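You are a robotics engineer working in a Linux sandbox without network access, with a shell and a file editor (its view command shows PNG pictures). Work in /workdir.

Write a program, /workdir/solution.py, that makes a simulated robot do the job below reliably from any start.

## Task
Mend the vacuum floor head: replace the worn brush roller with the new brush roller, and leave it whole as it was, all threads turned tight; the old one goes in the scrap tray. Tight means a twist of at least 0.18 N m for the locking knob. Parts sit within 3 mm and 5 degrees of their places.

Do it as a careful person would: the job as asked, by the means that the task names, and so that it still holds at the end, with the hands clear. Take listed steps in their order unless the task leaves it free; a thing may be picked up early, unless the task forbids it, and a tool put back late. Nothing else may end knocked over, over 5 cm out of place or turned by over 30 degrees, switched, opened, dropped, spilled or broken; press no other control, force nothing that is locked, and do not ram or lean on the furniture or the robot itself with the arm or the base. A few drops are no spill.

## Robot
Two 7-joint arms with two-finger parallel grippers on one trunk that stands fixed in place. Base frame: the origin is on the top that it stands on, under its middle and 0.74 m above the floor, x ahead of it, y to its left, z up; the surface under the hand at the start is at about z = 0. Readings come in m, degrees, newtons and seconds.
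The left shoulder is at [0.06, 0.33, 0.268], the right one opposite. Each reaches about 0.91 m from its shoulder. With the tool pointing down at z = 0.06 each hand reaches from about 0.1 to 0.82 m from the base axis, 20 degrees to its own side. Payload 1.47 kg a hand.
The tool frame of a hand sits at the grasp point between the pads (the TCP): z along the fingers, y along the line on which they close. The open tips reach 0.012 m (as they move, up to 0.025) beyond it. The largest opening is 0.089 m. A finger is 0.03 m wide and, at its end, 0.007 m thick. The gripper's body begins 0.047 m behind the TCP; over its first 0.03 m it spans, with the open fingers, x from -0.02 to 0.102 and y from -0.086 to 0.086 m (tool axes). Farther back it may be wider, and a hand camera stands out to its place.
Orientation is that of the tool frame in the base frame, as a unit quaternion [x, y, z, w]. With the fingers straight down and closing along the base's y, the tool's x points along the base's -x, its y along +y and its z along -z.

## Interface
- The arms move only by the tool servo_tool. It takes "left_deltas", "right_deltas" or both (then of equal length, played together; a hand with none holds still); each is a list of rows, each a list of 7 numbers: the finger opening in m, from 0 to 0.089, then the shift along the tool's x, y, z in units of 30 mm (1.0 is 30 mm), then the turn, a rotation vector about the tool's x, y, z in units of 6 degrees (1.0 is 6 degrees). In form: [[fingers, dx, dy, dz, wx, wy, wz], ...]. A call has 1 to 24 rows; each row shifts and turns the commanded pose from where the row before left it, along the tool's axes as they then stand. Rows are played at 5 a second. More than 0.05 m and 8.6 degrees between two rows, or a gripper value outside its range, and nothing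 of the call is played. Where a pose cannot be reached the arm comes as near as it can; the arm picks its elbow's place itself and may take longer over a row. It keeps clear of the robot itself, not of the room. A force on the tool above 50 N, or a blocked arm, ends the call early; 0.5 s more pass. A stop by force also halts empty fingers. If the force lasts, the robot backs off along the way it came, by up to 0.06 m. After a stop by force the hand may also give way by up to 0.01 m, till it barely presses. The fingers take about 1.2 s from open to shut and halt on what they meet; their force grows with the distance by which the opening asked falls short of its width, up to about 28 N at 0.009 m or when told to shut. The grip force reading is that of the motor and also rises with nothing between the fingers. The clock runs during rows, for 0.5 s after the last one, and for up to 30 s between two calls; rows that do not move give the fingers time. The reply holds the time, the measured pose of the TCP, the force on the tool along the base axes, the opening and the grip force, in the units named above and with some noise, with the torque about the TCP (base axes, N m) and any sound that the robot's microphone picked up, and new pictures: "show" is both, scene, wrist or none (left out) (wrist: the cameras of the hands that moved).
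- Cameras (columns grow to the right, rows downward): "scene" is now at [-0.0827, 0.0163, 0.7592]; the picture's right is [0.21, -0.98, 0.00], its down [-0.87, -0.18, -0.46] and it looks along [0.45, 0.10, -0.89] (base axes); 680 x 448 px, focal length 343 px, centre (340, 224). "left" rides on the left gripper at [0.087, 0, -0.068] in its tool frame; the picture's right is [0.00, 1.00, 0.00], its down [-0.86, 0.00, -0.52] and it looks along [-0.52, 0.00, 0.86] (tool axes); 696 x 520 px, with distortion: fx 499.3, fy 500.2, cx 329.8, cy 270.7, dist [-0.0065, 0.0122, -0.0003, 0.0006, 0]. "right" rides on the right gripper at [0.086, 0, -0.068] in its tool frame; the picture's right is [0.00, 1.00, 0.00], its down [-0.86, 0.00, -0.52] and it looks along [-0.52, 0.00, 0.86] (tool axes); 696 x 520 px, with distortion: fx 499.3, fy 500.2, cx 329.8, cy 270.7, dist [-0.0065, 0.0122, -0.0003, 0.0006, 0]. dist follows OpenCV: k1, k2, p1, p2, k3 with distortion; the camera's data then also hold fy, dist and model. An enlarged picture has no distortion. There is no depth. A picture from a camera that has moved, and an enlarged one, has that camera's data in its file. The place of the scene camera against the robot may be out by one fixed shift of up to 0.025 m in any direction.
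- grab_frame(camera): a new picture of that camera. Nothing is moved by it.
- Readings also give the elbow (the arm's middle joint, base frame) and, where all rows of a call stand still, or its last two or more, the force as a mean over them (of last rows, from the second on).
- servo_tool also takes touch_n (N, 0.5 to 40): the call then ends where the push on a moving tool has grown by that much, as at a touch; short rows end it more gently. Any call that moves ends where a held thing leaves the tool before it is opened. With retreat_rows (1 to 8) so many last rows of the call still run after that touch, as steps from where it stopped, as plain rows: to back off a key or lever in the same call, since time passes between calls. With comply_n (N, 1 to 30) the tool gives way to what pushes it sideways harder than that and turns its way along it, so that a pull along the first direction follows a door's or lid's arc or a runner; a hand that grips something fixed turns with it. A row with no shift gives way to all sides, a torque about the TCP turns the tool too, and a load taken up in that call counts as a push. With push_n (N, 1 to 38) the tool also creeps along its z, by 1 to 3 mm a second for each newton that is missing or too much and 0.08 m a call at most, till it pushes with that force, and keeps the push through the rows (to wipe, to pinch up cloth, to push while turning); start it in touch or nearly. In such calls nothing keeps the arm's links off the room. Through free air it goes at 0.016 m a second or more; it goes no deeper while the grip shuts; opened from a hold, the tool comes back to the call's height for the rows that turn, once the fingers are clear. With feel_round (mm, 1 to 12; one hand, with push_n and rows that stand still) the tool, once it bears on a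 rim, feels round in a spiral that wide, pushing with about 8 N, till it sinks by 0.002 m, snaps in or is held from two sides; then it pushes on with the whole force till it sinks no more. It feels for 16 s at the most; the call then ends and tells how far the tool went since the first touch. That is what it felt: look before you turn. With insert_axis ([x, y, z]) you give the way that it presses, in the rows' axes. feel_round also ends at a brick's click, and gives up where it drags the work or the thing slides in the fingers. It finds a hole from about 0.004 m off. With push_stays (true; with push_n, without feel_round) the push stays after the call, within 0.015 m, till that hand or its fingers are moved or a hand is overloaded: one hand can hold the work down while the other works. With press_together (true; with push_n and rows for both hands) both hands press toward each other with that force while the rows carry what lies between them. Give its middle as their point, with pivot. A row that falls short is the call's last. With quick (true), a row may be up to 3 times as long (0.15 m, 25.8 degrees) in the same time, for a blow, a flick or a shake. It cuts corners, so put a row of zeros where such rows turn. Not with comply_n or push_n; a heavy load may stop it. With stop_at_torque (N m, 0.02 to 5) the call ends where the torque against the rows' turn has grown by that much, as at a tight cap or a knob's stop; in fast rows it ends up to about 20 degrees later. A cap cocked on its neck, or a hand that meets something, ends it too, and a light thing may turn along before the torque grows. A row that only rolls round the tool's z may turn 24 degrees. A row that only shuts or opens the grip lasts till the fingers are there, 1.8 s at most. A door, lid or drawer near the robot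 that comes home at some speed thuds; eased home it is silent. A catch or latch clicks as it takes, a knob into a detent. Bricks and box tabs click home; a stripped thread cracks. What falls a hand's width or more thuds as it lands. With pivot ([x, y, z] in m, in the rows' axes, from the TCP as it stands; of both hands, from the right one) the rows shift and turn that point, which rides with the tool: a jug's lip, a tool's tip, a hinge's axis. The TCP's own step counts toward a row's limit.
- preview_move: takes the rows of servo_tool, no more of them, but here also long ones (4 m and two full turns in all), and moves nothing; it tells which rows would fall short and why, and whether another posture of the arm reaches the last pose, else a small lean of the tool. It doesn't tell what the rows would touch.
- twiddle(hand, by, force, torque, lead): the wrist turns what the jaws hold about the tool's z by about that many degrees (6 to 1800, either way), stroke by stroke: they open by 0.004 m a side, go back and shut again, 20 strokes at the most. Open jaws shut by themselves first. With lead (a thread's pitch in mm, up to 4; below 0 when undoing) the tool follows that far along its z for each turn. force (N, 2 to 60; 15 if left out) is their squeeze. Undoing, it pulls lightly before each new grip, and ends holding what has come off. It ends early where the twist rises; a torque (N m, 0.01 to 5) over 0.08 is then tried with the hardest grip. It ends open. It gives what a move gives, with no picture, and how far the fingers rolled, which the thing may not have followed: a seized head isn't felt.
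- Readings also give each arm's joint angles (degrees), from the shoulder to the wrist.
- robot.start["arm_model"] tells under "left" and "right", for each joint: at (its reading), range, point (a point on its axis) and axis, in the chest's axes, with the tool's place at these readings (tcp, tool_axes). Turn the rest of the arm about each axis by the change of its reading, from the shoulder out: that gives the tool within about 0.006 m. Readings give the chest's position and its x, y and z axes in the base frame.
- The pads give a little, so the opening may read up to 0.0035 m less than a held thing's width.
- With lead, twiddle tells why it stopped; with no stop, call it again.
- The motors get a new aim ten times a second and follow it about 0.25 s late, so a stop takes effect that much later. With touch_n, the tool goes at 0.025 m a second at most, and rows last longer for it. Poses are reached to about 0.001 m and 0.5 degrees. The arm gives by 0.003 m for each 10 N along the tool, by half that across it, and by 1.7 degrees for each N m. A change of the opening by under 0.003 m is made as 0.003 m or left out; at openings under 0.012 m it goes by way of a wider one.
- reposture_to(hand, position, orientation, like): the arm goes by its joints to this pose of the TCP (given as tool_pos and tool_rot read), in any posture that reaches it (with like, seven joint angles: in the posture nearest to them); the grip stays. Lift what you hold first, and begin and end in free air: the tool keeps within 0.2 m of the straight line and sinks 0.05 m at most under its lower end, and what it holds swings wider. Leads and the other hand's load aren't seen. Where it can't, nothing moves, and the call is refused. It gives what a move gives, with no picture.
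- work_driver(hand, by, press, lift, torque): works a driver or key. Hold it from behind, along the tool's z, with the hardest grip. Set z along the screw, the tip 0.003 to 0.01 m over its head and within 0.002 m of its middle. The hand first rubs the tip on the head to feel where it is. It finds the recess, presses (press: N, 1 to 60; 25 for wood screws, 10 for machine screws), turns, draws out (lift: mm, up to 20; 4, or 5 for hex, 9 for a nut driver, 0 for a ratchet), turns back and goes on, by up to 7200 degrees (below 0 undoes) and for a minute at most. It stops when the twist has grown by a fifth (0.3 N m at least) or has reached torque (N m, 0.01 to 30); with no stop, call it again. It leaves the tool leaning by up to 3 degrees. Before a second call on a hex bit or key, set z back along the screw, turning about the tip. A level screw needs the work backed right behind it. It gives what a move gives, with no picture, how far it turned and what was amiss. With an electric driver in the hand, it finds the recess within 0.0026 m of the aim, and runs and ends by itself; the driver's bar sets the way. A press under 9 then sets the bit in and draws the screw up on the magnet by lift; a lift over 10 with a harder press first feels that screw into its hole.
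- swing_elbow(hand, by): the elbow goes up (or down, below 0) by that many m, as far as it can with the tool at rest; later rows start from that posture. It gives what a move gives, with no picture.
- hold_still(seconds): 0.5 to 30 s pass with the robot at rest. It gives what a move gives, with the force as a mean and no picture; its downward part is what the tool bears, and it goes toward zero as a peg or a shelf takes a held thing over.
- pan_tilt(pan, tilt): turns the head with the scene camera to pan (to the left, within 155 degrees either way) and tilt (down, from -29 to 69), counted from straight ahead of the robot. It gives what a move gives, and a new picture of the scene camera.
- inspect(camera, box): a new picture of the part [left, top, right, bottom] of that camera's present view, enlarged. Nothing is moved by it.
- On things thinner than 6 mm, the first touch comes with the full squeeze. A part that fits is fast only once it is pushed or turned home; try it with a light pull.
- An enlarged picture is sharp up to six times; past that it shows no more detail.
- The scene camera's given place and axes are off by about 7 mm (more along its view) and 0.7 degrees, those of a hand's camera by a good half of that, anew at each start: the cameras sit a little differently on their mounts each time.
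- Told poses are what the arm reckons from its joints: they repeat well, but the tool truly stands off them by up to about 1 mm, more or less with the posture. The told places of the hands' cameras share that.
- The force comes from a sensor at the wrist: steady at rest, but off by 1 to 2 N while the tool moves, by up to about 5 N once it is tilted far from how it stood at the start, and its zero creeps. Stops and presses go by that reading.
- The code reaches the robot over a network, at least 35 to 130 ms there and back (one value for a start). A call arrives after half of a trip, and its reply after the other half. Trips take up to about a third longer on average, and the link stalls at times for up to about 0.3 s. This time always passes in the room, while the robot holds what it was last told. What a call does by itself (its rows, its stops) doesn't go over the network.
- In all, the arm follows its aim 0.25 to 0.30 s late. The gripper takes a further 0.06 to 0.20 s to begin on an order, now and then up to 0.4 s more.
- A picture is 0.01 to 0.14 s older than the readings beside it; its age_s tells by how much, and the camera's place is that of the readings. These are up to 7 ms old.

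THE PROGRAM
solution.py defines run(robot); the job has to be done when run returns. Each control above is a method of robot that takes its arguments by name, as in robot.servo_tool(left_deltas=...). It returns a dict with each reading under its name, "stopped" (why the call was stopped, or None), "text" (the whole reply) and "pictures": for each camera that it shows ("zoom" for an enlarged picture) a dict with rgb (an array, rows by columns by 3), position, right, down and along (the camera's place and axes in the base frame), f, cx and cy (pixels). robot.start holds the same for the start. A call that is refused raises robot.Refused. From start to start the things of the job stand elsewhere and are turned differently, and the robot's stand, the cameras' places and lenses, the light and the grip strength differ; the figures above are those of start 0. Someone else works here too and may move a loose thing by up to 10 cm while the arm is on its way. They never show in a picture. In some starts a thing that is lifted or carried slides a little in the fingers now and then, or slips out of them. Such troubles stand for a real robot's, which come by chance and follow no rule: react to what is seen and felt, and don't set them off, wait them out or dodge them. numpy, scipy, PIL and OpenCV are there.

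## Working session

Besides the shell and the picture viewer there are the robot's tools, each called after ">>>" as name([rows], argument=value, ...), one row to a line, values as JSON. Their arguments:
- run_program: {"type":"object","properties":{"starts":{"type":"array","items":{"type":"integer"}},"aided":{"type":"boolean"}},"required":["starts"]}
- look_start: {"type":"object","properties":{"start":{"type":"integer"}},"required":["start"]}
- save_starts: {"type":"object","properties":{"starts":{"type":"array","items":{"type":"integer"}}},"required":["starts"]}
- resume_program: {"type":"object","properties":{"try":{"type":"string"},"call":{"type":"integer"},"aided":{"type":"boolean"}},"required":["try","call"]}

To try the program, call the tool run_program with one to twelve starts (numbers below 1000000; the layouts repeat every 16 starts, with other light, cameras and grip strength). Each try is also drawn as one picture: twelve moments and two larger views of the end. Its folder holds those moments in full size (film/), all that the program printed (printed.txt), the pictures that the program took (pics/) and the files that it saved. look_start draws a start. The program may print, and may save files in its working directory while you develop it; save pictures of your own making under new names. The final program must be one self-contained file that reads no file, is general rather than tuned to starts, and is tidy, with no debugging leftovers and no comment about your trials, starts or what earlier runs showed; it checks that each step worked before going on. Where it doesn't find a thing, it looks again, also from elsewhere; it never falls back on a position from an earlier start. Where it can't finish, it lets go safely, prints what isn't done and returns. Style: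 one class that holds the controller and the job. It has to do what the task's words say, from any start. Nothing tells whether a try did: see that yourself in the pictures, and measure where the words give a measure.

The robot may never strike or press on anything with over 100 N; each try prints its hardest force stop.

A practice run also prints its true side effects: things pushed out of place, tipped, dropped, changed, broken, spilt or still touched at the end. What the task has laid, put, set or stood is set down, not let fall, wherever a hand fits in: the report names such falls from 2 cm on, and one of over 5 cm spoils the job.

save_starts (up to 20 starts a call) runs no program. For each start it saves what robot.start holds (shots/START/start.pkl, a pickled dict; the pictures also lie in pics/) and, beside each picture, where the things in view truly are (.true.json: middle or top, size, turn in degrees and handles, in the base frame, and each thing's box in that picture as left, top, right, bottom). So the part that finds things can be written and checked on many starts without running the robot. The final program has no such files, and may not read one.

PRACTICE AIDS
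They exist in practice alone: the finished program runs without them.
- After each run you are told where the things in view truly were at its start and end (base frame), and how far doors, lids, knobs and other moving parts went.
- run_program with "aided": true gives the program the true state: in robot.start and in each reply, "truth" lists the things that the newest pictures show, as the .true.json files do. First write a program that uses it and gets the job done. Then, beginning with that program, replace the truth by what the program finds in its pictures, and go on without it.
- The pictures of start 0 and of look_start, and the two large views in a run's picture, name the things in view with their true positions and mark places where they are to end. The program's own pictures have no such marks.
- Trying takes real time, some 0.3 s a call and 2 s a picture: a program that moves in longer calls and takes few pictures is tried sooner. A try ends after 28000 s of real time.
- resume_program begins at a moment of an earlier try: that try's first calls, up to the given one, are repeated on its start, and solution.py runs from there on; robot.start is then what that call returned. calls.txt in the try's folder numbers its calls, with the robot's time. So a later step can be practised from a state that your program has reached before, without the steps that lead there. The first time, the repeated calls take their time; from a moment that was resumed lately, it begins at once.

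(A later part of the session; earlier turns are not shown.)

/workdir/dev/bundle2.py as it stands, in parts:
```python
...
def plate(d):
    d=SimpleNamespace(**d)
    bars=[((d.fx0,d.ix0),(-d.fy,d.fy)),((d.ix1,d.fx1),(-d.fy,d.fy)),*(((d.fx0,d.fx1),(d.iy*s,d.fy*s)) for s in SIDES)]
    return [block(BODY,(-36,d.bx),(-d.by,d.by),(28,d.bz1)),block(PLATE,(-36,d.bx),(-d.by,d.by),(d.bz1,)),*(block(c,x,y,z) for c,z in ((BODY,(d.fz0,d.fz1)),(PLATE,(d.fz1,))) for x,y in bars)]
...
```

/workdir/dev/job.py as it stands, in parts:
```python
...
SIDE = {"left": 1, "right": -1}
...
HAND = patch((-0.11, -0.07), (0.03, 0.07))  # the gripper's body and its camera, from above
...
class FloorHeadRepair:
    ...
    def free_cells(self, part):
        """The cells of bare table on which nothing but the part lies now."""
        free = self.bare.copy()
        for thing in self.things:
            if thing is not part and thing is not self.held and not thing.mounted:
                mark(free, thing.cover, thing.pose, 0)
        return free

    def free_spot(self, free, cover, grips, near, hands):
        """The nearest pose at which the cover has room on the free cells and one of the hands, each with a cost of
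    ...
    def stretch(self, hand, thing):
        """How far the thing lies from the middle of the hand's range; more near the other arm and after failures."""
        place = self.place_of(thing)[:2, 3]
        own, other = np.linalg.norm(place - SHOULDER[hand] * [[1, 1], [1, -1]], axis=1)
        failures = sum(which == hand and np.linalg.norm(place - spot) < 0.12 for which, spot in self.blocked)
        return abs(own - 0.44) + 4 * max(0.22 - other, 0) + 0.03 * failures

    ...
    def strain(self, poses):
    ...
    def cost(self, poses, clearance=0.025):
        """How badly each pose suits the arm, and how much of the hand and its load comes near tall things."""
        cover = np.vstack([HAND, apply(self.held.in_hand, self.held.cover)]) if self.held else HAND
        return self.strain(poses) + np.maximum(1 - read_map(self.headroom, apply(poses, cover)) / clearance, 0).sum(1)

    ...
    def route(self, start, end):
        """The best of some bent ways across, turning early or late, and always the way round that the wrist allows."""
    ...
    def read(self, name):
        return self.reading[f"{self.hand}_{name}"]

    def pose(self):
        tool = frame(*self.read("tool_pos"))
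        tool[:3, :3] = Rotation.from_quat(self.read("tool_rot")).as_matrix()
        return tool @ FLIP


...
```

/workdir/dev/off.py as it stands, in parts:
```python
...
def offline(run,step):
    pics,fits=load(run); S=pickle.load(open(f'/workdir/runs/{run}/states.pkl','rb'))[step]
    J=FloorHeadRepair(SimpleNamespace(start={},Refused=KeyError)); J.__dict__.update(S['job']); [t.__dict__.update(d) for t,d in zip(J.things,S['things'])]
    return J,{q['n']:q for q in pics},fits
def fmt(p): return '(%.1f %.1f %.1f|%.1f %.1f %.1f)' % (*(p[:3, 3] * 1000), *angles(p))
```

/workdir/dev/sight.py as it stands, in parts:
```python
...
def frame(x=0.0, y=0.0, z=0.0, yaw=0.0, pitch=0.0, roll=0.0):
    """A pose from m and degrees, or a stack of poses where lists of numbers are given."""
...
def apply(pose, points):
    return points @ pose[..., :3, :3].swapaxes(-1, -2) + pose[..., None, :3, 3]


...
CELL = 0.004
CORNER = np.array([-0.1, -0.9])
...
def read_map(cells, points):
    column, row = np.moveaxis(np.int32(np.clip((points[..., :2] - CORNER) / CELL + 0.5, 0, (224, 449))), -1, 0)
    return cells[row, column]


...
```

```bash
cd /workdir && cat dev/sight.py
```

```text
"""Replaces the worn brush roller of a vacuum floor head.

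Things are found by fitting models of their shapes to the hand cameras' pictures. Poses are 4 x 4 matrices in the
base frame. A hand's pose has its origin at the TCP, z up along the fingers and x the way its camera looks.
"""
import copy
import itertools
from types import SimpleNamespace

import cv2
import numpy as np
from scipy.optimize import least_squares
from scipy.spatial.transform import Rotation


# ---------------------------------------------------------------------------------------------------- geometry

def frame(x=0.0, y=0.0, z=0.0, yaw=0.0, pitch=0.0, roll=0.0):
    """A pose from m and degrees, or a stack of poses where lists of numbers are given."""
    numbers = np.stack(np.broadcast_arrays(x, y, z, yaw, pitch, roll), -1).astype(float)
    pose = np.zeros((*numbers.shape[:-1], 4, 4)) + np.eye(4)
    pose[..., :3, :3] = Rotation.from_euler("ZYX", numbers[..., 3:], degrees=True).as_matrix()
    pose[..., :3, 3] = numbers[..., :3]
    return pose


def apply(pose, points):
    return points @ pose[..., :3, :3].swapaxes(-1, -2) + pose[..., None, :3, 3]


def relative(base, pose):
    return np.linalg.inv(base) @ pose


def raised(pose, by):
    return frame(z=by) @ pose


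def level(pose, height):
    return raised(pose, height - pose[2, 3])


def at_least(pose, height):
    return level(pose, max(height, pose[2, 3]))


def angles(pose):
    """Yaw, pitch and roll in degrees."""
    return Rotation.from_matrix(pose[..., :3, :3]).as_euler("ZYX", degrees=True).T


def apart(a, b):
    """Distance (m) and angle (degrees) between two poses."""
    step = relative(a, b)
    return np.linalg.norm(step[:3, 3]), np.degrees(Rotation.from_matrix(step[:3, :3]).magnitude())


def wrap(angle):
    return (angle + 180) % 360 - 180


def line(start, end, step, turn=8.0):
    """Poses from start (left out) to end, at most step (m) and turn (degrees) apart."""
    distance, angle = apart(start, end)
    shares = np.linspace(0, 1, int(max(distance / step, angle / turn) * 0.999) + 2)[1:, None]
    change = relative(start, end)
    poses = frame(*(shares * change[:3, 3]).T)
    poses[:, :3, :3] = Rotation.from_rotvec(shares * Rotation.from_matrix(change[:3, :3]).as_rotvec()).as_matrix()
    return list(start @ poses)


def patch(low, high):
    """Points that cover a level rectangle."""
    axes = [np.linspace(a, b, int((b - a) / 0.02) + 2) for a, b in zip(low, high)]
    return np.array(list(itertools.product(*axes, [0.0])))


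# ------------------------------------------------------------------------------------------------------ shapes
# A shape is a list of convex solids (colour, corners), the hindmost first. Measures are given in mm.

TABLE, BODY, PLATE, YELLOW, ORANGE, WORN, RED, JOURNAL, STEEL, HIDDEN = range(10)
COLOURS = np.float32([[196, 186, 150], [56, 55, 53], [156, 158, 155], [205, 175, 60], [155, 75, 27], [97, 90, 76],
                      [155, 57, 52], [140, 140, 140], [130, 130, 124], [40, 40, 40]])
SIDES = (-1, 1)


def block(colour, x, y, z):
    return colour, np.array(list(itertools.product(x, y, z))) / 1000


def drum(colour, axis, span, centre, radius):
    turn = np.linspace(0, 2 * np.pi, 24, endpoint=False)
    ring = np.c_[np.cos(turn), np.sin(turn)] * radius + centre
    return colour, np.vstack([np.insert(ring, axis, end, axis=1) for end in span]) / 1000


def merged(*solids):
    return solids[0][0], np.vstack([corners for _, corners in solids])


def roller(colour):
    return [merged(drum(colour, 0, (-102.5, 102.5), (0, 0), 18), drum(colour, 0, (-103.9, 103.9), (0, 0), 16.6)),
            *(drum(JOURNAL, 0, (103.9 * s, 119 * s), (0, 0), 10) for s in SIDES)]


def placed(shape, pose):
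    return [(colour, apply(pose, corners)) for colour, corners in shape]


# The head and its sole plate have their origin on the table between the studs, with x toward the neck.
DECK = (-44, 24.3), (-99, 99)
SHELL = [block(BODY, *DECK, (2, 27.5)), drum(BODY, 0, (44.5, 84.6), (0, 19.1), 14.9),
         drum(BODY, 0, (24.3, 44.5), (0, 19.1), 17.6),
         *(drum(BODY, 1, (100.4 * s, 115.5 * s), (-4.1, 25.1), 23.7) for s in SIDES),
         block(BODY, (-109.8, -40.4), (-124.6, 124.6), (1, 28)),
         *(block(BODY, (-106, -44.4), (108.2 * s, 124.7 * s), (1, 38)) for s in SIDES)]
STUDS = [drum(STEEL, 2, (27.5, 44), (0, 50 * s), 2.5) for s in SIDES]
BARS = [((-109.7, -95.2), (-124.7, 124.7)), ((-55, -36.3), (-124.7, 124.7)),
        *(((-109.7, -36.3), (106.1 * s, 124.7 * s)) for s in SIDES)]
SOLE_RIM = [block(BODY, (-36, 18), (-75, 75), (28, 32)), *(block(BODY, x, y, (38.3, 42)) for x, y in BARS)]
SOLE = [block(PLATE, (-36, 18), (-75, 75), (32,)), *(block(PLATE, x, y, (42,)) for x, y in BARS)]
KNOB = [drum(YELLOW, 2, (1.2, 12.9), (0, 0), 12.6)]
KNOB_ON_RIM = [drum(YELLOW, 0, (-5.8, 5.8), (0, 0), 12.6)]
WORN_ROLLER, NEW_ROLLER = roller(WORN), roller(ORANGE)
TRAY = [merged(block(RED, (-139.3, 139.3), (-35, 35), (3, 30)), block(RED, (-132, 132), (-42.3, 42.3), (3, 30)))]


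# ------------------------------------------------------------------------------------------------------ vision

MIX = np.float32([[1 / 3, 2, 0], [1 / 3, -2, 2], [1 / 3, 0, -2]])
CELL = 0.004
CORNER = np.array([-0.1, -0.9])
GRID = CORNER + CELL * np.stack(np.meshgrid(np.arange(225), np.arange(450)), -1)


def features(rgb):
    """Log brightness and two log colour ratios: shading changes only the first."""
    return np.log(np.float32(rgb) + 16) @ MIX


SHADES = features(COLOURS)


def tip_reach(gap):
    """How far the finger tips stand beyond the TCP at this opening."""
    return np.sqrt(0.055 ** 2 - (gap / 2 - 0.009) ** 2) - 0.0295


def make_view(picture, hand_pose, gap, fix):
    """A picture ready for measuring. fix corrects the camera's told place; hidden marks the fingers and the rim."""
    lens = np.array([[picture["f"], 0, picture["cx"]], [0, picture.get("fy", picture["f"]), picture["cy"]], [0, 0, 1]])
    rgb = cv2.undistort(np.asarray(picture["rgb"]), lens, np.array(picture.get("dist", np.zeros(5)), float))
    told = np.eye(4)
    told[:3] = np.column_stack([picture[key] for key in ("right", "down", "along", "position")])
    view = SimpleNamespace(lens=lens, told=told, fix=fix, rgb=cv2.GaussianBlur(np.float32(rgb), (0, 0), 0.8),
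                           hidden=np.ones(rgb.shape[:2], np.uint8))
    view.hidden[4:-4, 4:-4] = 0
    tip, half = -1000 * tip_reach(gap), 500 * gap
    for s in SIDES:
        for _, corners in (block(HIDDEN, (-17, 17), (s * (half - 1.5), s * (half + 10)), (tip - 1.5, tip + 60)),
                           block(HIDDEN, (-17, 17), (s * half, s * (half + 17)), (tip + 18, tip + 60)),
                           block(HIDDEN, (-12, 12), (s * half, s * (half + 30)), (tip + 40, tip + 60))):
            cv2.fillConvexPoly(view.hidden, cv2.convexHull(np.int32(project(view, apply(hand_pose, corners)))), 1)
    return view


def project(view, points, fix=None):
    camera = view.told @ frame(*(view.fix if fix is None else fix))
    rays = (points - camera[:3, 3]) @ camera[:3, :3] @ view.lens.T
    return rays[..., :2] / np.maximum(rays[..., 2:], 0.01)


def sample(image, pixels, mode=cv2.INTER_LINEAR):
    return cv2.remap(image, np.float32(pixels), None, mode, borderMode=cv2.BORDER_REPLICATE)


def paint(shape, to_pixels, size):
    """Draws a shape: gives an image of colour numbers and each solid's outline as numbers of its corners."""
    labels, outlines = np.zeros(size, np.uint8), []
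    for colour, corners in shape:
        pixels = np.float32(np.clip(to_pixels(corners), -3000, 3000))
        outlines.append(cv2.convexHull(pixels, returnPoints=False)[:, 0])
        cv2.fillConvexPoly(labels, np.int32(np.round(pixels[outlines[-1]] * 16)), colour, shift=4)
    return labels, outlines


def outline(view, shape, pose, behind, before):
    """The visible outline of a shape: its points, their normals in the picture, the colour step across them, and
    where a shine may turn that step round."""
    camera = relative(pose, view.told)[0, 3]  # a journal is in front of its roller when seen from beyond that end
    shape = sorted(shape, key=lambda solid: (solid[0] == JOURNAL) * (camera / solid[1][0, 0] - 1 if solid[0] == JOURNAL else 0))
    cover = [(HIDDEN, corners) for _, corners in before]
    labels, hulls = paint([*behind, *placed(shape, pose), *cover], lambda p: project(view, p), view.hidden.shape)
    labels[view.hidden > 0] = HIDDEN
    a, b, colour = map(np.concatenate, zip(*((corners[hull], corners[np.roll(hull, -1)], np.full(len(hull), colour))
                                             for (colour, corners), hull in zip(shape, hulls[len(behind):]))))
    along = project(view, apply(pose, b)) - project(view, apply(pose, a))
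    length = np.linalg.norm(along, axis=1) + 1e-9
    count = np.clip(np.round(length / 6), 1, 150).astype(int)
    edge = np.repeat(np.arange(len(a)), count)
    share = (np.arange(len(edge)) - np.repeat(np.cumsum(count) - count, count) + 0.5) / count[edge]
    points = a[edge] + (b - a)[edge] * share[:, None]
    normals = (along[:, ::-1] * (1, -1) / length[:, None])[edge]
    across = project(view, apply(pose, points)) + normals * np.array([-2, 2, 4])[:, None, None]
    inner, outer, farther = sample(labels, across, cv2.INTER_NEAREST)
    step = SHADES[inner] - SHADES[outer]
    keep = (inner == colour[edge]) & (outer == farther) & (outer < STEEL) & (np.linalg.norm(step, axis=1) > 0.3)
    keep &= (inner != BODY) | (points[:, 2] > 0.012)  # lower down, the dark body merges with its shadow
    keep &= (inner != JOURNAL) | (outer != TABLE)     # and a journal mirrors the table
    shiny = np.isin(inner, (WORN, JOURNAL)) & np.isin(outer, (BODY, PLATE, WORN))
    return points[keep], normals[keep], step[keep], shiny[keep]


def find_edges(view, shape, pose, behind, before, reach):
    """Pairs the outline's points with picture edges of the right colours within reach (pixels).
    Gives the points, their normals, the edges' pixels and which of them were found."""
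    points, normals, step, shiny = outline(view, shape, pose, behind, before)
    if not len(points):
        return points, normals, normals, np.zeros(0, bool)
    pixels = project(view, apply(pose, points))
    step[np.linalg.norm(step[:, 1:], axis=1) > 1.2 * abs(step[:, 0]), 0] = 0
    offsets = np.arange(-reach - 4, reach + 5)
    across = pixels[:, None] + normals[:, None] * offsets[:, None]
    seen = sum(sample(view.rgb, across + normals[:, None, ::-1] * (t, -t)) for t in (-2, 0, 2)) / 3 + 16
    profile = np.einsum("nsc,nc->ns", seen / seen.mean(1, keepdims=True) @ MIX, step / (step ** 2).sum(1)[:, None])
    slope, rise = profile[:, 2:-4] - profile[:, 4:-2], profile[:, :-8] - profile[:, 8:]
    sign = np.where(shiny[:, None], np.sign(slope), 1)
    slope, rise = slope * sign, rise * sign[:, 1:-1]
    peak = (slope[:, 1:-1] >= slope[:, :-2]) & (slope[:, 1:-1] > slope[:, 2:])
    merit = peak * np.minimum(slope[:, 1:-1], np.minimum(rise, 0.6)) * (1 - 0.5 * (offsets[4:-4] / reach) ** 2)
    best = merit.argmax(1)
    low, top, high = (slope[np.arange(len(best)), best + i] for i in range(3))
    shift = offsets[4:-4][best] + np.clip((high - low) / (4 * top - 2 * low - 2 * high + 1e-9), -0.5, 0.5)
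    return points, normals, pixels + normals * shift[:, None], merit.max(1) > 0.08


def fit(views, shape, start, slack, behind=(), before=(), reaches=(14, 7, 4), calibrate=False):
    """Moves a shape onto the edges in the views; slack tells how free it is along and about its own axes.
    With calibrate the camera's fix is fitted too. Gives the pose and the match: the share of the outline that
    lies on edges, taken along whichever of the shape's level axes is borne out less."""
    scale = np.r_[slack, np.array([0.005, 0.005, 0.008, 0.6, 0.6, 0.6]) * calibrate]
    state, free = np.r_[np.zeros(6), views[0].fix], scale > 0

    def errors(numbers):
        pose, fix = start @ frame(*numbers[:6]), numbers[6:] if calibrate else None
        return np.concatenate([((project(view, apply(pose, points), fix) - pixels) * normals).sum(1)
                               for view, (points, normals, pixels, _) in zip(views, edges)])

    def misfit(x):
        state[free] = x * scale[free]
        return np.r_[errors(state)[found], 0.5 * x]

    for reach in reaches:
        edges = [find_edges(view, shape, start @ frame(*state[:6]), behind, before, reach) for view in views]
        found = np.concatenate([edge[3] for edge in edges])
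        if found.sum() < 12:
            return start, 0.0
        misfit(least_squares(misfit, state[free] / scale[free], loss="cauchy", f_scale=reach / 4, max_nfev=15).x)
        if calibrate:
            views[0].fix[:] = state[6:]
    left = errors(state)
    weights = [(errors(state + 0.001 * np.eye(12)[axis]) - left) ** 2 for axis in (0, 1)]
    return start @ frame(*state[:6]), min(w[found & (abs(left) < 2.5)].sum() / (w.sum() + 1) for w in weights)


def split_table(view):
    """Which pixels show bare table (the large, smooth, beige regions), and each pixel's colour against the table's."""
    colours = features(cv2.GaussianBlur(view.rgb, (0, 0), 1.3))
    change = np.linalg.norm(np.dstack(np.gradient(colours * np.float32([1, 0.6, 0.6]), axis=(0, 1))), axis=2)
    smooth = np.uint8((change < 0.006 + 2 * np.median(change)) & (view.hidden == 0))
    count, regions, stats, _ = cv2.connectedComponentsWithStats(cv2.erode(smooth, np.ones((5, 5))), connectivity=4)
    area = stats[:, cv2.CC_STAT_AREA] * (np.arange(count) > 0)
    mean = np.stack([np.bincount(regions.ravel(), colours[..., c].ravel()) for c in range(3)], 1) / stats[:, -1:]
    main = np.argmax(area * np.clip(mean[:, 2], 0.01, 0.6) * (mean[:, 1] < 0.5))
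    alike = (area > 8000) & (abs(mean - mean[main]) < (0.9, 0.15, 0.15)).all(1)
    table = alike[regions] & (abs(colours - mean[main])[..., 1:] < 0.3).all(2)
    sums = cv2.blur(cv2.blur(np.dstack([colours, np.ones_like(change)]) * table[..., None], (101, 101)), (101, 101))
    local = (sums[..., :3] + 0.01 * mean[main]) / (sums[..., 3:] + 0.01)
    return cv2.dilate(np.uint8(table), np.ones((7, 7))), np.float32(colours - local)


def from_above(view, image, height):
    """An image of the view laid on the grid at that height, and which cells the view shows."""
    pixels = project(view, np.insert(GRID, 2, height, axis=2))
    return sample(image, pixels), sample(view.hidden, pixels, cv2.INTER_NEAREST) == 0


def read_map(cells, points):
    column, row = np.moveaxis(np.int32(np.clip((points[..., :2] - CORNER) / CELL + 0.5, 0, (224, 449))), -1, 0)
    return cells[row, column]


def mark(cells, points, pose, value):
    cv2.fillConvexPoly(cells, cv2.convexHull(np.int32((apply(pose, points)[:, :2] - CORNER) / CELL + 0.5)), value)


def distance_map(free):
    return cv2.distanceTransform(np.uint8(free), cv2.DIST_L2, 5) * CELL


def candidates(views, shape, height, allowed):
    """Level poses at which the colours in the views look most like the shape, with its origin at that height."""
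    corners = np.vstack([corners for _, corners in shape])
    colours = [colour for colour in np.unique(paint(shape, lambda p: p[:, :2] / CELL + 50, (101, 101))[0]) if 0 < colour < JOURNAL]
    usual = SHADES[colours] - SHADES[TABLE]
    likeness, seen = np.zeros((*GRID.shape[:2], len(colours)), np.float32), 0
    for view in views:
        table, contrast = split_table(view)
        top, shown = from_above(view, np.dstack([contrast, table]), height + 0.8 * corners[:, 2].max())
        spreads = np.array([0.35, 0.15, 0.15]) + 0.25 * abs(usual) * (0, 1, 1)
        like = np.exp(-0.5 * (((top[..., None, :3] - usual) / spreads) ** 2).sum(-1))
        likeness += like * (1 - top[..., 3:]) * shown[..., None]
        seen = seen + shown
    likeness /= np.maximum(seen, 1)[..., None]
    size = int(np.linalg.norm(corners[:, :2], axis=1).max() / CELL) + 5
    yaws, scores = np.arange(0, 360 if size > 10 else 1, 6), []
    for yaw in yaws:
        labels, _ = paint(placed(shape, frame(yaw=yaw)), lambda p: p[:, :2] / CELL + size, (2 * size + 1,) * 2)
        ring = (cv2.dilate(labels, np.ones((7, 7))) > 0) & (cv2.dilate(labels, np.ones((3, 3))) == 0)
        scores.append(sum(cv2.filter2D(likeness[..., i], -1, np.float32(
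            (labels == colour) / max((labels == colour).sum(), 1) - 0.7 * ring / ring.sum())) for i, colour in enumerate(colours)))
    score, best = np.max(scores, 0) * allowed / len(colours), np.argmax(scores, 0)
    for _ in range(3):
        cell = np.unravel_index(score.argmax(), score.shape)
        if score[cell] > 0.08:
            yield frame(*GRID[cell], height, yaws[best[cell]])
        score[np.linalg.norm(GRID - GRID[cell], axis=2) < 0.03] = 0
```

```bash
cd /workdir && cat dev/log.py dev/off.py dev/xa.py dev/xd.py dev/ed.py; cat /tmp/t7.py /tmp/t6.py; ls
```

```text
# ======== dev logging ========
import sys, pickle, traceback, time as _time
_job_run = run
def _fmt(p):
    return '(%.1f %.1f %.1f|%.1f %.1f %.1f)' % (*(p[:3, 3] * 1000), *angles(p))
_last = [(), ()]; _fit = fit
def fit(views, shape, start, slack, behind=(), before=(), **k):
    _last[:] = behind, before
    return _fit(views, shape, start, slack, behind, before, **k)
class _Proxy:
    def __init__(s, r):
        s.r = r; s.start = r.start; s.Refused = r.Refused; s.n = 0; s.job = None; s.truth = {}; s.drops = 0; s.rng = np.random.default_rng(int(r.start['pictures']['scene']['rgb'].sum()) if 'scene' in r.start.get('pictures', {}) else 0)
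    def __getattr__(s, name):
        def call(**k):
            J = s.job; key = f'{J.hand}_deltas'; drop = False
            if 'DROP' in globals() and J.held and list(k) == [key] and s.drops < DROP[1] and J.held.name.endswith(DROP[2]):
                r = k[key]; length = sum(np.linalg.norm(x[1:4]) * 0.03 for x in r)
                if J.pose()[2, 3] > 0.055 and s.rng.random() < DROP[0] * (length + 0.05 * (length > 0.02)):
                    i = s.rng.integers(len(r)); k = {key: (r[:i] + [[0.06, *x[1:]] for x in r[i:i + 2]] + [[0.06, 0, 0, 0, 0, 0, 0]] * 2)[:24]}; drop = True; s.drops += 1
                    print('DROP', J.held.name)
            try: rep = getattr(s.r, name)(**k)
            except s.Refused as e: print('REFUSED', name, str(e)[:150]); raise
            if drop: rep['stopped'] = 'the held thing left the tool'
            s.n += 1; h = s.job.hand
            rows = k.get(f'{h}_deltas', [])
            o = {a: b for a, b in k.items() if a in ('touch_n', 'push_n', 'stop_at_torque', 'feel_round', 'show')}
            p = frame(*rep[h + '_tool_pos']); p[:3, :3] = Rotation.from_quat(rep[h + '_tool_rot']).as_matrix(); p = p @ FLIP
            e = apart(p, s.job.aim) if name == 'servo_tool' else (0, 0)
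            print(f"    #{s.n} t{rep['time_s']} {h[0]} {name[:5]} n{len(rows)} {o or ''} {_fmt(p)} e{e[0]*1000:.1f}/{e[1]:.1f} F{rep[h+'_contact_force']} Mz{rep[h+'_moment'][2]} g{rep[h+'_finger_gap']} J3,7 {rep[h+'_joint angles'][2]},{rep[h+'_joint angles'][6]} {(rep['stopped'] or '')[:90]}")
            if 'short' in rep['text'] or 'reach' in rep['text'] or 'sound' in rep['text'] or 'heard' in rep['text']: print('      TEXT', [l for l in rep['text'].split('\n') if any(w in l for w in ('short', 'reach', 'sound', 'heard'))])
            if 'show' in k:
                s.truth = [t for t in rep.get('truth', []) if 'centre' in t]
                s.pics.append(dict(n=s.n, hand=h, pic={a: (cv2.imencode('.png', b)[1] if a == 'rgb' else b) for a, b in rep['pictures'][h].items()}, pose=p, gap=rep[h + '_finger_gap'], truth=s.truth, fix=s.job.fix[h].copy()))
            return rep
        return call
def run(robot):
    out = sys.stdout; sys.stdout = open('log.txt', 'w', buffering=1)
    px = _Proxy(robot); px.pics = []; fits = []; J = FloorHeadRepair(px); px.job = J
    def trace(name):
        f = getattr(J, name)
        def g(*a, **k):
            print('>', name, *[x.name for x in a if hasattr(x, 'name')], *[x for x in a if isinstance(x, str)]); r = f(*a, **k)
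            if name in ('is_threaded', 'twist_tight'): print('  ->', r)
            if name in ('lower', 'feel_for_hole'): print('  short %.1f' % (r * 1000))
            if name in ('offset',): print('  offset', np.round(r * 1000, 1))
            if name == 'calibrate': print('  fix', np.round(J.fix[a[0]] * [1000, 1000, 1000, 1, 1, 1], 1))
            if name in ('pick', 'track_held'): t = a[0] if name == 'pick' else J.held; print('  in_hand', _fmt(t.in_hand))
            if name == 'map_table': cv2.imwrite('map.png', np.uint8(np.dstack([J.bare * 200, np.minimum(J.headroom / 0.025, 1) * 120, J.bare * 0]))[::-1, ::-1].transpose(1, 0, 2))
            return r
        setattr(J, name, g)
    for n in ('attempt', 'pick', 'park', 'hover', 'lower', 'confirm', 'seek', 'calibrate', 'let_go', 'track_held', 'map_table', 'unscrew', 'feel_for_hole', 'survey', 'lift', 'twist_tight', 'is_threaded', 'release'): trace(n)
    states = []; at = J.attempt; keys = ('pose', 'in_hand', 'lost', 'mounted', 'slack')
    def attempt(name, step, thing, **k):
        i = len(states)
        if 'STATE' in globals():
            S = pickle.loads(STATE)
            if i < S['i']: states.append(None); return True
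            if i == S['i']:
                J.__dict__.update(S['job']); [t.__dict__.update(d) for t, d in zip(J.things, S['things'])]; J.aim = J.pose() if J.hand else None
        states.append(pickle.loads(pickle.dumps(dict(i=i, n=px.n, name=name, job={k: getattr(J, k) for k in ('hand', 'opening', 'fix', 'bare', 'headroom', 'blocked')}, things=[{k: getattr(t, k) for k in keys} for t in J.things]))))
        pickle.dump(states, open('states.pkl', 'wb'))
        if 'STOP' in globals() and i >= STOP: raise SystemExit
        return at(name, step, thing, **k)
    J.attempt = attempt
    ft = J.fit_thing
    def fit_thing(views, thing, start, slack, **k):
        p, m = ft(views, thing, start, slack, **k)
        c = {'floor head': (-.0126, 0, .024), 'sole plate': (-.046, 0, .037)}.get(thing.name, (0, 0, .007 if thing.shape is KNOB else .015 if thing.shape is TRAY else 0))
        c = apply(p, np.array([c]))[0]; T = [t for t in px.truth if t['name'].endswith(thing.name.replace('first ', '').replace('second ', ''))]
        e = min((c - t['centre'] for t in T), key=np.linalg.norm) * 1000 if T else None
        print(f"  fit {thing.name} v{len(views)} m{m:.2f} {_fmt(p)} moved {apart(start, p)[0]*1000:.1f}", '' if e is None else f'err {np.round(e, 1)}')
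        fits.append(dict(n=px.n, name=thing.name, nv=len(views), start=start, pose=p, match=m, shape=J.shape_of(thing), fix=views[0].fix.copy(), behind=_last[0], before=_last[1]))
        return p, m
    J.fit_thing = fit_thing
    try:
        go(J, px) if "go" in globals() else J.run()
        if 'AUDIT' in globals():
            for knob in J.knobs:
                if not knob.mounted: continue
                J.use(J.best_hand(J.head, knob)); J.pick(knob, 0); T = []
                J.bear(0, 12)
                for _ in range(9): J.bear(-3, 13); T.append(round(J.untwisted - J.read('moment')[2], 2))
                J.ease(); J.release(knob.opening); print('  AUDIT', T)
    except SystemExit: pass
    except Exception:
        traceback.print_exc(file=sys.stdout)
    finally:
        pickle.dump((px.pics, fits), open('log.pkl', 'wb')); sys.stdout.close(); sys.stdout = out
        L = [l for l in open('log.txt') if not l.startswith((' ', '>'))]
        print(''.join(l[:150].rstrip() + '\n' for l in L[-2:]))
"""offline job object: J,pics,fits=offline(run,step)"""
import sys,pickle; sys.path.insert(0,'/workdir/dev')
from ov import *
exec(open('/workdir/dev/job.py').read())
def offline(run,step):
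    pics,fits=load(run); S=pickle.load(open(f'/workdir/runs/{run}/states.pkl','rb'))[step]
    J=FloorHeadRepair(SimpleNamespace(start={},Refused=KeyError)); J.__dict__.update(S['job']); [t.__dict__.update(d) for t,d in zip(J.things,S['things'])]
    return J,{q['n']:q for q in pics},fits
def fmt(p): return '(%.1f %.1f %.1f|%.1f %.1f %.1f)' % (*(p[:3, 3] * 1000), *angles(p))
AUDIT=1
DROP=(0.6,3,('knob','roller','plate'))
AUDIT=1
def edit(path,pairs):
    s=open(path).read()
    for a,b in pairs:
        assert s.count(a)==1,(s.count(a),a)
        s=s.replace(a,b)
    open(path,'w').write(s)
exec(open('/workdir/dev/off.py').read())
J,Q,fits=offline('030_start30',5); J.hand='right'; J.held=J.plate; J.plate.in_hand=frame(-.012,0,-.06,180)
a,b=frame(.2548,.0581,.1,156.3),frame(.4319,-.1682,.1,74.8)
P=np.array(J.route(a,b)); cov=apply(J.plate.in_hand,J.plate.cover)
print(np.round(read_map(J.headroom,apply(P,cov)).min(1)*1000), np.round(J.cost(P),1))
im=np.uint8(np.dstack([J.bare*200,np.minimum(J.headroom/0.025,1)*120,J.bare*0])); im=cv2.resize(im,None,fx=3,fy=3,interpolation=0)
for p in P[::2]: cv2.polylines(im,[cv2.convexHull(np.int32(3*(apply(p,cov)[:,:2]-CORNER)/CELL))],True,(0,0,255))
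im=im[::-1,::-1].transpose(1,0,2)[50:570,300:996]
cv2.imwrite('/tmp/a.png',np.hstack([im,Q[sorted(Q)[1]]['pic']['rgb'][...,::-1]]))
print([t for t in Q[209]['truth']+Q[204]['truth'] if 'leaflet' in t['name']][:1])
exec(open('/workdir/dev/off.py').read())
import glob,os,time
for r in sorted(glob.glob('runs/030_start*')+glob.glob('runs/027_start[045]')+glob.glob('runs/028_start[9]')+glob.glob('runs/028_start15')):
    run=os.path.basename(r); SS=pickle.load(open(f'{r}/states.pkl','rb'))
    J=FloorHeadRepair(SimpleNamespace(start={},Refused=KeyError)); S=SS[3]; J.__dict__.update(S['job']); [t.__dict__.update(d) for t,d in zip(J.things,S['things'])]
    J.aim=frame(yaw=180); t=time.time(); J.hand,s=J.spot_for_plate(); g=s@J.plate.grips[0]
    print(run[4:],J.hand,fmt(s),'r=%.2f c%.1f'%(J.bearing(g)[0],J.cost(g[None])[0]),'%.1fs'%(time.time()-t))
dev
pics
runs
shots
solution.py
start0
```

```bash
cd /workdir && python3 dev/sum.py 032_start43 250 275 | cut -c1-200; cat > /tmp/t8.py <<'E'
exec(open('/workdir/dev/off.py').read())
J,Q,fits=offline('032_start43',5); J.aim=frame(yaw=180)
for h in SIDE:
    try:
        hh,s=J.free_spot(J.free_cells(J.plate),J.plate.cover,J.plate.grips[:1],J.head.pose[:2,3],{h:0}); print(h,fmt(s),J.stretch(h,J.plate))
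    except Exception as e: print(h,e)
print(fmt(J.head.pose))
im=np.uint8(np.dstack([J.bare*200,np.minimum(J.headroom/0.025,1)*120,J.bare*0])); im=cv2.resize(im,None,fx=2,fy=2,interpolation=0)
im=im[::-1,::-1].transpose(1,0,2)
cv2.imwrite('/tmp/a.png',im)
E
python3 /tmp/t8.py; ls runs/032_start43 runs/032_start43/film | head -30
```

```text
#250 l n7 (339.2 42 189.4|142.8 0.1 0) e1.6/0.4 F[0.7 0.2 0.8] Mz0 g0.0888 J3,7 -4.6,9.6
#251 l repos n0 (340.3 41 189.6|142.2 0.1 -0.1) e0.0/0 F[0.7 0.1 0.5] Mz0 g0.0888 J3,7 0.5,8.2
#252 l n2 L (340.2 41 189.6|142.2 0.1 -0.1) e0.4/0.3 F[0.5 0.1 0.4] Mz0 g0.0888 J3,7 0.4,8.2
fit head v1 m0.88 (317.2 56.5 0.0|-36.6 0 0) moved 1.9 err [-1.9 -1. -0. ]
#253 l n4 (308 64.2 110.3|143.3 -0.1 -0.2) e0.7/0.3 F[0.6 0.0 0.6] Mz0 g0.0316 J3,7 1.7,10.2
#254 l n2 L (307.3 63.6 110.3|143.3 -0.1 -0.2) e0.4/0.3 F[0.4 -0.1 0.9] Mz0 g0.0316 J3,7 1.8,10.3
fit head v1 m0.84 (317.4 56.3 0.0|-36.6 0 0) moved 0.2 err [-1.7 -1.2 -0. ]
> lower
#255 l n1 (307.6 63.2 89.9|143.3 -0.2 -0.2) e0.3/0.3 F[0.2 -0.2 0.6] Mz0 g0.0316 J3,7 2.0,10.4
#256 l n10 {touch_n: 3} (307.9 63.6 60.1|143.3 -0.2 -0.2) e0.2/0.3 F[0.6 0.0 0.8] Mz0 g0.0316 J3,7 2.1,10.6
short 0.1
#257 l n2 L (307.9 63.5 60.3|143.3 -0.2 -0.2) e0.3/0.3 F[0.6 0.1 0.9] Mz0 g0.0316 J3,7 2.1,10.6
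fit head v1 m0.76 (317.8 56.5 0.0|-36.6 0 0) moved 0.5 err [-1.3 -1. -0. ]
#258 l n1 (308 63.5 60.3|143.3 -0.2 -0.2) e0.4/0.3 F[0.6 0.3 0.8] Mz0 g0.012 J3,7 2.1,10.6
in_hand (-12.3 0 -60.3|180 -0.2 -0.2)
> lift plate
#259 l n5 {touch_n: 4.5} (307.6 63.3 84.8|143.3 -0.1 -0.2) e0.3/0.3 F[0.4 -0.1 -0.1] Mz01 g0.012 J3,7 2.3,10.4
#260 l n1 (307.6 63.6 100.5|143.3 -0.1 -0.2) e0.5/0.3 F[0.6 0.0 -0.1] Mz0 g0.012 J3,7 2.4,10.3
> park plate
#261 l n24 (267 548 99.6|105.4 -0.3 -0.2) e0.8/0.4 F[0.7 0.0 -0.4] Mz01 g0.012 J3,7 -51.8,-95.2
#262 l n1 (264.8 551.5 100.3|105 -0.3 -0.2) e0.4/0.1 F[0.5 0.1 0.0] Mz01 g0.012 J3,7 -52.3,-96.4
#263 l n2 L (264.8 551.5 100.2|105 -0.3 -0.2) e0.3/0.1 F[0.5 0.1 -0.2] Mz01 g0.012 J3,7 -52.4,-96.4
> track_held
fit plate v1 m0.78 (267.5 539.3 39.3|-75 0.1 0) moved 1 err [-0.3 -0.3 -0.6]
in_hand (-12.3 0 -60.3|180 -0.2 -0.2)
> lower
#264 l n2 (264.1 552.1 72.5|105 -0.3 -0.2) e0.8/0.1 F[0.7 0.1 0.0] Mz01 g0.012 J3,7 -57.0,-97.3
#265 l n16 {touch_n: 3} (265 551.6 32.6|104.8 -0.3 -0.2) e8.3/0.2 F[0.1 -0.1 1.1] Mz01 g0.012 J3,7 -66.7,-102 STOP15 the force on the tool changed by as much as was asked
short 0.3
> release
#266 l n1 (265 551.6 32.5|104.8 -0.3 -0.2) e0.1/0 F[0.4 0.0 0.7] Mz01 g0.0319 J3,7 -66.7,-102.1
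#267 l n3 (264 552.2 72.2|104.8 -0.3 -0.2) e1.2/0 F[0.5 -0.4 0.2] Mz01 g0.0324 J3,7 -56.8,-97.4
> attempt worn R put the worn roller in the tray
#268 l n4 (264.2 552.1 169.9|104.8 -0.2 -0.1) e0.9/0.1 F[0.9 0.1 0.6] Mz0 g0.0888 J3,7 -43.4,-96.9
#269 l n11 (390.4 471.1 420.7|-179.7 19.9 0.2) e1.4/0.3 F[0.8 -0.2 0.1] Mz0 g0.0888 J3,7 -12.1,-21
#270 l repos n0 (389.7 470 419.4|-179.6 19.9 0.3) e0.0/0 F[0.7 0.3 0.7] Mz02 g0.0888 J3,7 -0.2,-29.7
> pick worn R
#271 r n20 (307.5 169.7 189.2|-126.6 -0.2 0.1) e1.2/0.2 F[-0.8 -0.3 0.2] Mz01 g0.0883 J3,7 115.1,-11.4
#272 r repos n0 (308.1 169 189.4|-126.7 0 0) e0.0/0 F[-0.5 -0.2 0.7] Mz0.01 g0.0883 J3,7 -0.4,10.2
#273 r n2 L (308.1 169 190.0|-126.6 0.1 0.1) e0.5/0.1 F[-0.4 -0.3 0.5] Mz0.01 g0.0883 J3,7 -0.3,10.1
fit head v1 m0.89 (318.8 56.7 0.0|-36 0 0) moved 1 err [-0.4 -0.9 -0. ]
#274 r n5 (284.2 137.8 93.0|-126.1 0 0) e0.8/0.1 F[-0.3 0.2 0.7] Mz0.01 g0.0439 J3,7 0.8,10.8
#275 r n2 L (284.2 137.3 92.8|-126.1 -0.1 -0.1) e0.5/0.1 F[-0.3 -0.3 0.6] Mz0 g0.0439 J3,7 0.8,10.7
fit head v1 m0.90 (318.8 57 0.0|-36 0 0) moved 0.3 err [-0.4 -0.6 -0. ]
> lower
left (252.0 524.0 0.0|-90.0 0.0 0.0) 0.06510479281107112
right there is no room on the table
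(318.2 58.2 0.0|-37.6 0.0 0.0)
runs/032_start43:
calls.txt
film
film.png
log.pkl
log.txt
map.png
pics
printed.txt
solution.py
states.pkl

runs/032_start43/film:
00_0s.png
01_36s.png
02_90s.png
03_128s.png
04_181s.png
05_287s.png
06_399s.png
07_617s.png
08_732s.png
09_854s.png
10_1059s.png
11_1232s.png
```

View /tmp/a.png

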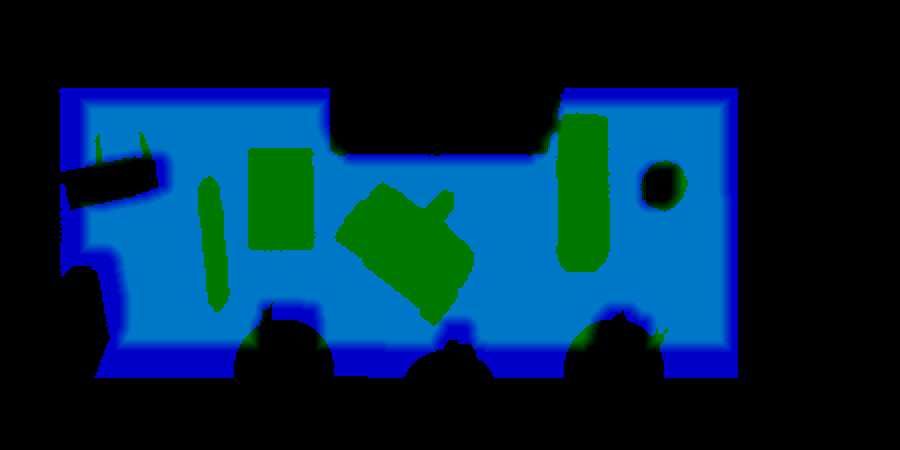

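View /workdir/runs/032_start43/film.png

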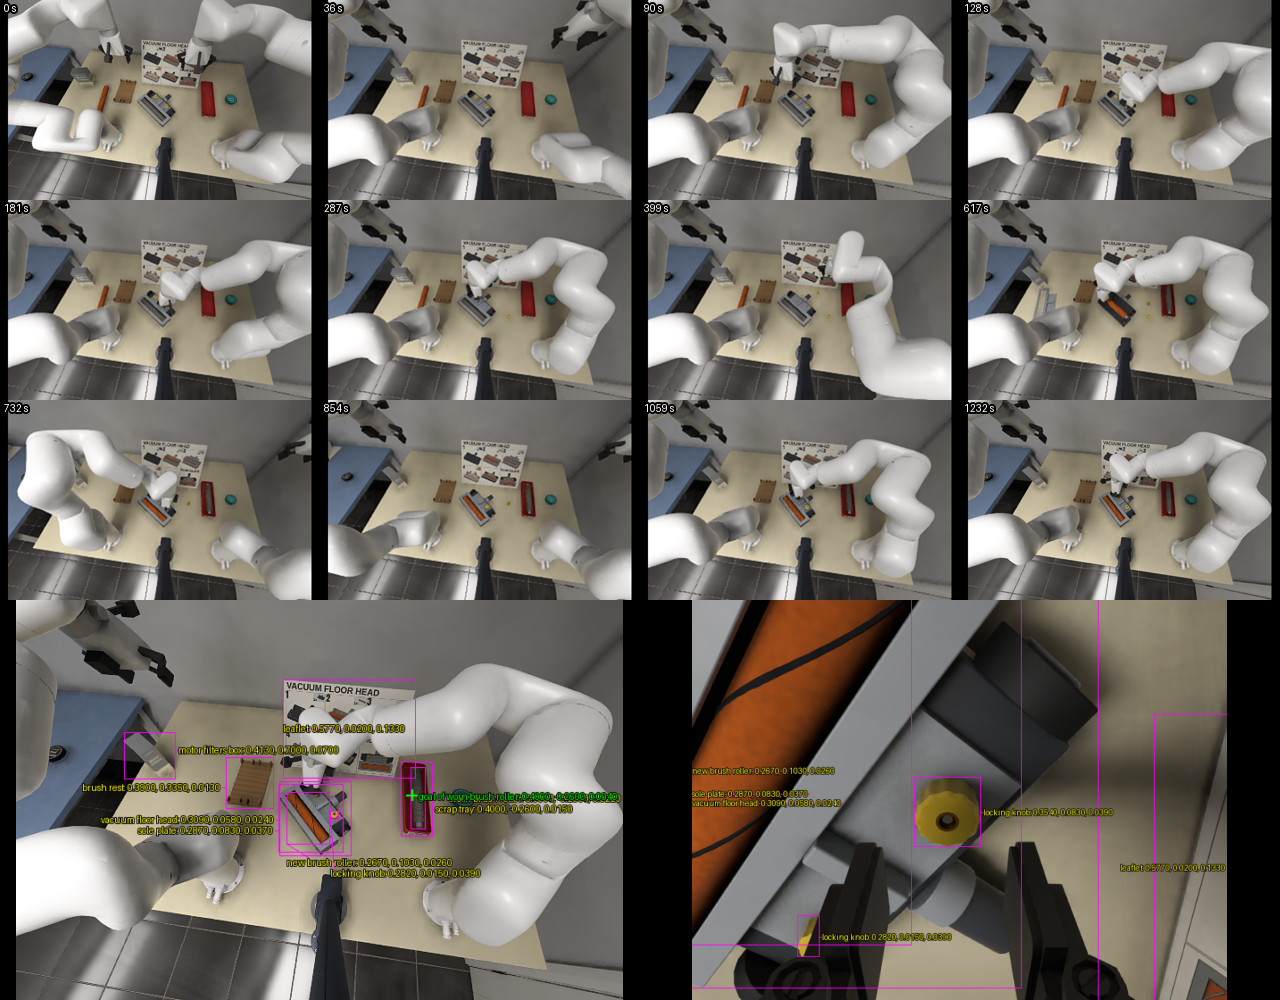

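```bash
cd /workdir && cat > /tmp/t9.py <<'E'
exec(open('/workdir/dev/off.py').read())
J,Q,fits=offline('032_start43',5); J.hand='left'; J.held=J.plate; J.plate.in_hand=frame(-.012,0,-.06,180)
a,b=frame(.3076,.0636,.1,143.3),frame(.2648,.5515,.1,105)
P=np.array(J.route(a,b)); cov=apply(J.plate.in_hand,J.plate.cover)
print(np.round(read_map(J.headroom,apply(P,cov)).min(1)*1000), np.round(J.cost(P),1), np.round(J.strain(P),1))
im=np.uint8(np.dstack([J.bare*200,np.minimum(J.headroom/0.025,1)*120,J.bare*0])); im=cv2.resize(im,None,fx=3,fy=3,interpolation=0)
for p in P[::2]: 
    cv2.polylines(im,[cv2.convexHull(np.int32(3*(apply(p,cov)[:,:2]-CORNER)/CELL))],True,(0,0,255))
    cv2.polylines(im,[cv2.convexHull(np.int32(3*(apply(p,HAND)[:,:2]-CORNER)/CELL))],True,(255,255,255))
im=im[::-1,::-1].transpose(1,0,2)[50:600,0:996]
cv2.imwrite('/tmp/a.png',im)
for n in sorted(Q):
    T=[t for t in Q[n]['truth'] if 'filter' in t['name']]
    if T: print(n,{k:T[0][k] for k in T[0] if k in('centre','size','turn')})
E
python3 /tmp/t9.py
```

```text
[51. 52. 40. 30. 28. 34. 31. 35. 34. 36. 40. 41. 46. 46. 46. 47. 36. 16.
  8.  6. 11. 17. 25. 22. 17.] [0.  0.  0.  0.2 0.4 0.8 0.8 0.8 0.7 0.4 0.1 0.  0.  0.  0.  0.  0.  0.4
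 1.3 1.8 1.9 1.4 0.3 0.8 1.8] [0.  0.  0.  0.  0.  0.  0.  0.  0.  0.  0.  0.  0.  0.  0.  0.  0.  0.
 0.  0.  0.  0.  0.3 0.6 0.7]
5 {'centre': [0.43, 0.64, 0.07], 'size': [0.1, 0.055, 0.14]}
18 {'centre': [0.43, 0.64, 0.07], 'size': [0.1, 0.055, 0.14]}
23 {'centre': [0.43, 0.64, 0.07], 'size': [0.1, 0.055, 0.14]}
26 {'centre': [0.43, 0.64, 0.07], 'size': [0.1, 0.055, 0.14]}
47 {'centre': [0.43, 0.64, 0.07], 'size': [0.1, 0.055, 0.14]}
50 {'centre': [0.43, 0.64, 0.07], 'size': [0.1, 0.055, 0.14]}
53 {'centre': [0.43, 0.64, 0.07], 'size': [0.1, 0.055, 0.14]}
56 {'centre': [0.43, 0.64, 0.07], 'size': [0.1, 0.055, 0.14]}
60 {'centre': [0.43, 0.64, 0.07], 'size': [0.1, 0.055, 0.14]}
62 {'centre': [0.43, 0.64, 0.07], 'size': [0.1, 0.055, 0.14]}
65 {'centre': [0.43, 0.64, 0.07], 'size': [0.1, 0.055, 0.14]}
126 {'centre': [0.43, 0.64, 0.07], 'size': [0.1, 0.055, 0.14]}
135 {'centre': [0.43, 0.64, 0.07], 'size': [0.1, 0.055, 0.14]}
137 {'centre': [0.43, 0.64, 0.07], 'size': [0.1, 0.055, 0.14]}
140 {'centre': [0.43, 0.64, 0.07], 'size': [0.1, 0.055, 0.14]}
204 {'centre': [0.43, 0.64, 0.07], 'size': [0.1, 0.055, 0.14]}
209 {'centre': [0.43, 0.64, 0.07], 'size': [0.1, 0.055, 0.14]}
211 {'centre': [0.43, 0.64, 0.07], 'size': [0.1, 0.055, 0.14]}
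214 {'centre': [0.43, 0.64, 0.07], 'size': [0.1, 0.055, 0.14]}
216 {'centre': [0.43, 0.64, 0.07], 'size': [0.1, 0.055, 0.14]}
219 {'centre': [0.43, 0.64, 0.07], 'size': [0.1, 0.055, 0.14]}
263 {'centre': [0.413, 0.7, 0.07], 'size': [0.1, 0.055, 0.14]}
273 {'centre': [0.413, 0.7, 0.07], 'size': [0.1, 0.055, 0.14]}
275 {'centre': [0.413, 0.7, 0.07], 'size': [0.1, 0.055, 0.14]}
278 {'centre': [0.413, 0.7, 0.07], 'size': [0.1, 0.055, 0.14]}
284 {'centre': [0.413, 0.7, 0.07], 'size': [0.1, 0.055, 0.14]}
291 {'centre': [0.413, 0.7, 0.07], 'size': [0.1, 0.055, 0.14]}
296 {'centre': [0.413, 0.7, 0.07], 'size': [0.1, 0.055, 0.14]}
298 {'centre': [0.413, 0.7, 0.07], 'size': [0.1, 0.055, 0.14]}
301 {'centre': [0.413, 0.7, 0.07], 'size': [0.1, 0.055, 0.14]}
312 {'centre': [0.413, 0.7, 0.07], 'size': [0.1, 0.055, 0.14]}
314 {'centre': [0.413, 0.7, 0.07], 'size': [0.1, 0.055, 0.14]}
317 {'centre': [0.413, 0.7, 0.07], 'size': [0.1, 0.055, 0.14]}
319 {'centre': [0.413, 0.7, 0.07], 'size': [0.1, 0.055, 0.14]}
322 {'centre': [0.413, 0.7, 0.07], 'size': [0.1, 0.055, 0.14]}
327 {'centre': [0.413, 0.7, 0.07], 'size': [0.1, 0.055, 0.14]}
334 {'centre': [0.413, 0.7, 0.07], 'size': [0.1, 0.055, 0.14]}
339 {'centre': [0.413, 0.7, 0.07], 'size': [0.1, 0.055, 0.14]}
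341 {'centre': [0.413, 0.7, 0.07], 'size': [0.1, 0.055, 0.14]}
344 {'centre': [0.413, 0.7, 0.07], 'size': [0.1, 0.055, 0.14]}
433 {'centre': [0.413, 0.7, 0.07], 'size': [0.1, 0.055, 0.14]}
435 {'centre': [0.413, 0.7, 0.07], 'size': [0.1, 0.055, 0.14]}
438 {'centre': [0.413, 0.7, 0.07], 'size': [0.1, 0.055, 0.14]}
444 {'centre': [0.413, 0.7, 0.07], 'size': [0.1, 0.055, 0.14]}
455 {'centre': [0.413, 0.7, 0.07], 'size': [0.1, 0.055, 0.14]}
465 {'centre': [0.413, 0.7, 0.07], 'size': [0.1, 0.055, 0.14]}
467 {'centre': [0.413, 0.7, 0.07], 'size': [0.1, 0.055, 0.14]}
470 {'centre': [0.413, 0.7, 0.07], 'size': [0.1, 0.055, 0.14]}
476 {'centre': [0.413, 0.7, 0.07], 'size': [0.1, 0.055, 0.14]}
497 {'centre': [0.413, 0.7, 0.07], 'size': [0.1, 0.055, 0.14]}
499 {'centre': [0.413, 0.7, 0.07], 'size': [0.1, 0.055, 0.14]}
502 {'centre': [0.413, 0.7, 0.07], 'size': [0.1, 0.055, 0.14]}
504 {'centre': [0.413, 0.7, 0.07], 'size': [0.1, 0.055, 0.14]}
507 {'centre': [0.413, 0.7, 0.07], 'size': [0.1, 0.055, 0.14]}
513 {'centre': [0.413, 0.7, 0.07], 'size': [0.1, 0.055, 0.14]}
578 {'centre': [0.413, 0.7, 0.07], 'size': [0.1, 0.055, 0.14]}
584 {'centre': [0.413, 0.7, 0.07], 'size': [0.1, 0.055, 0.14]}
586 {'centre': [0.413, 0.7, 0.07], 'size': [0.1, 0.055, 0.14]}
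589 {'centre': [0.413, 0.7, 0.07], 'size': [0.1, 0.055, 0.14]}
607 {'centre': [0.413, 0.7, 0.07], 'size': [0.1, 0.055, 0.14]}
609 {'centre': [0.413, 0.7, 0.07], 'size': [0.1, 0.055, 0.14]}
612 {'centre': [0.413, 0.7, 0.07], 'size': [0.1, 0.055, 0.14]}
```

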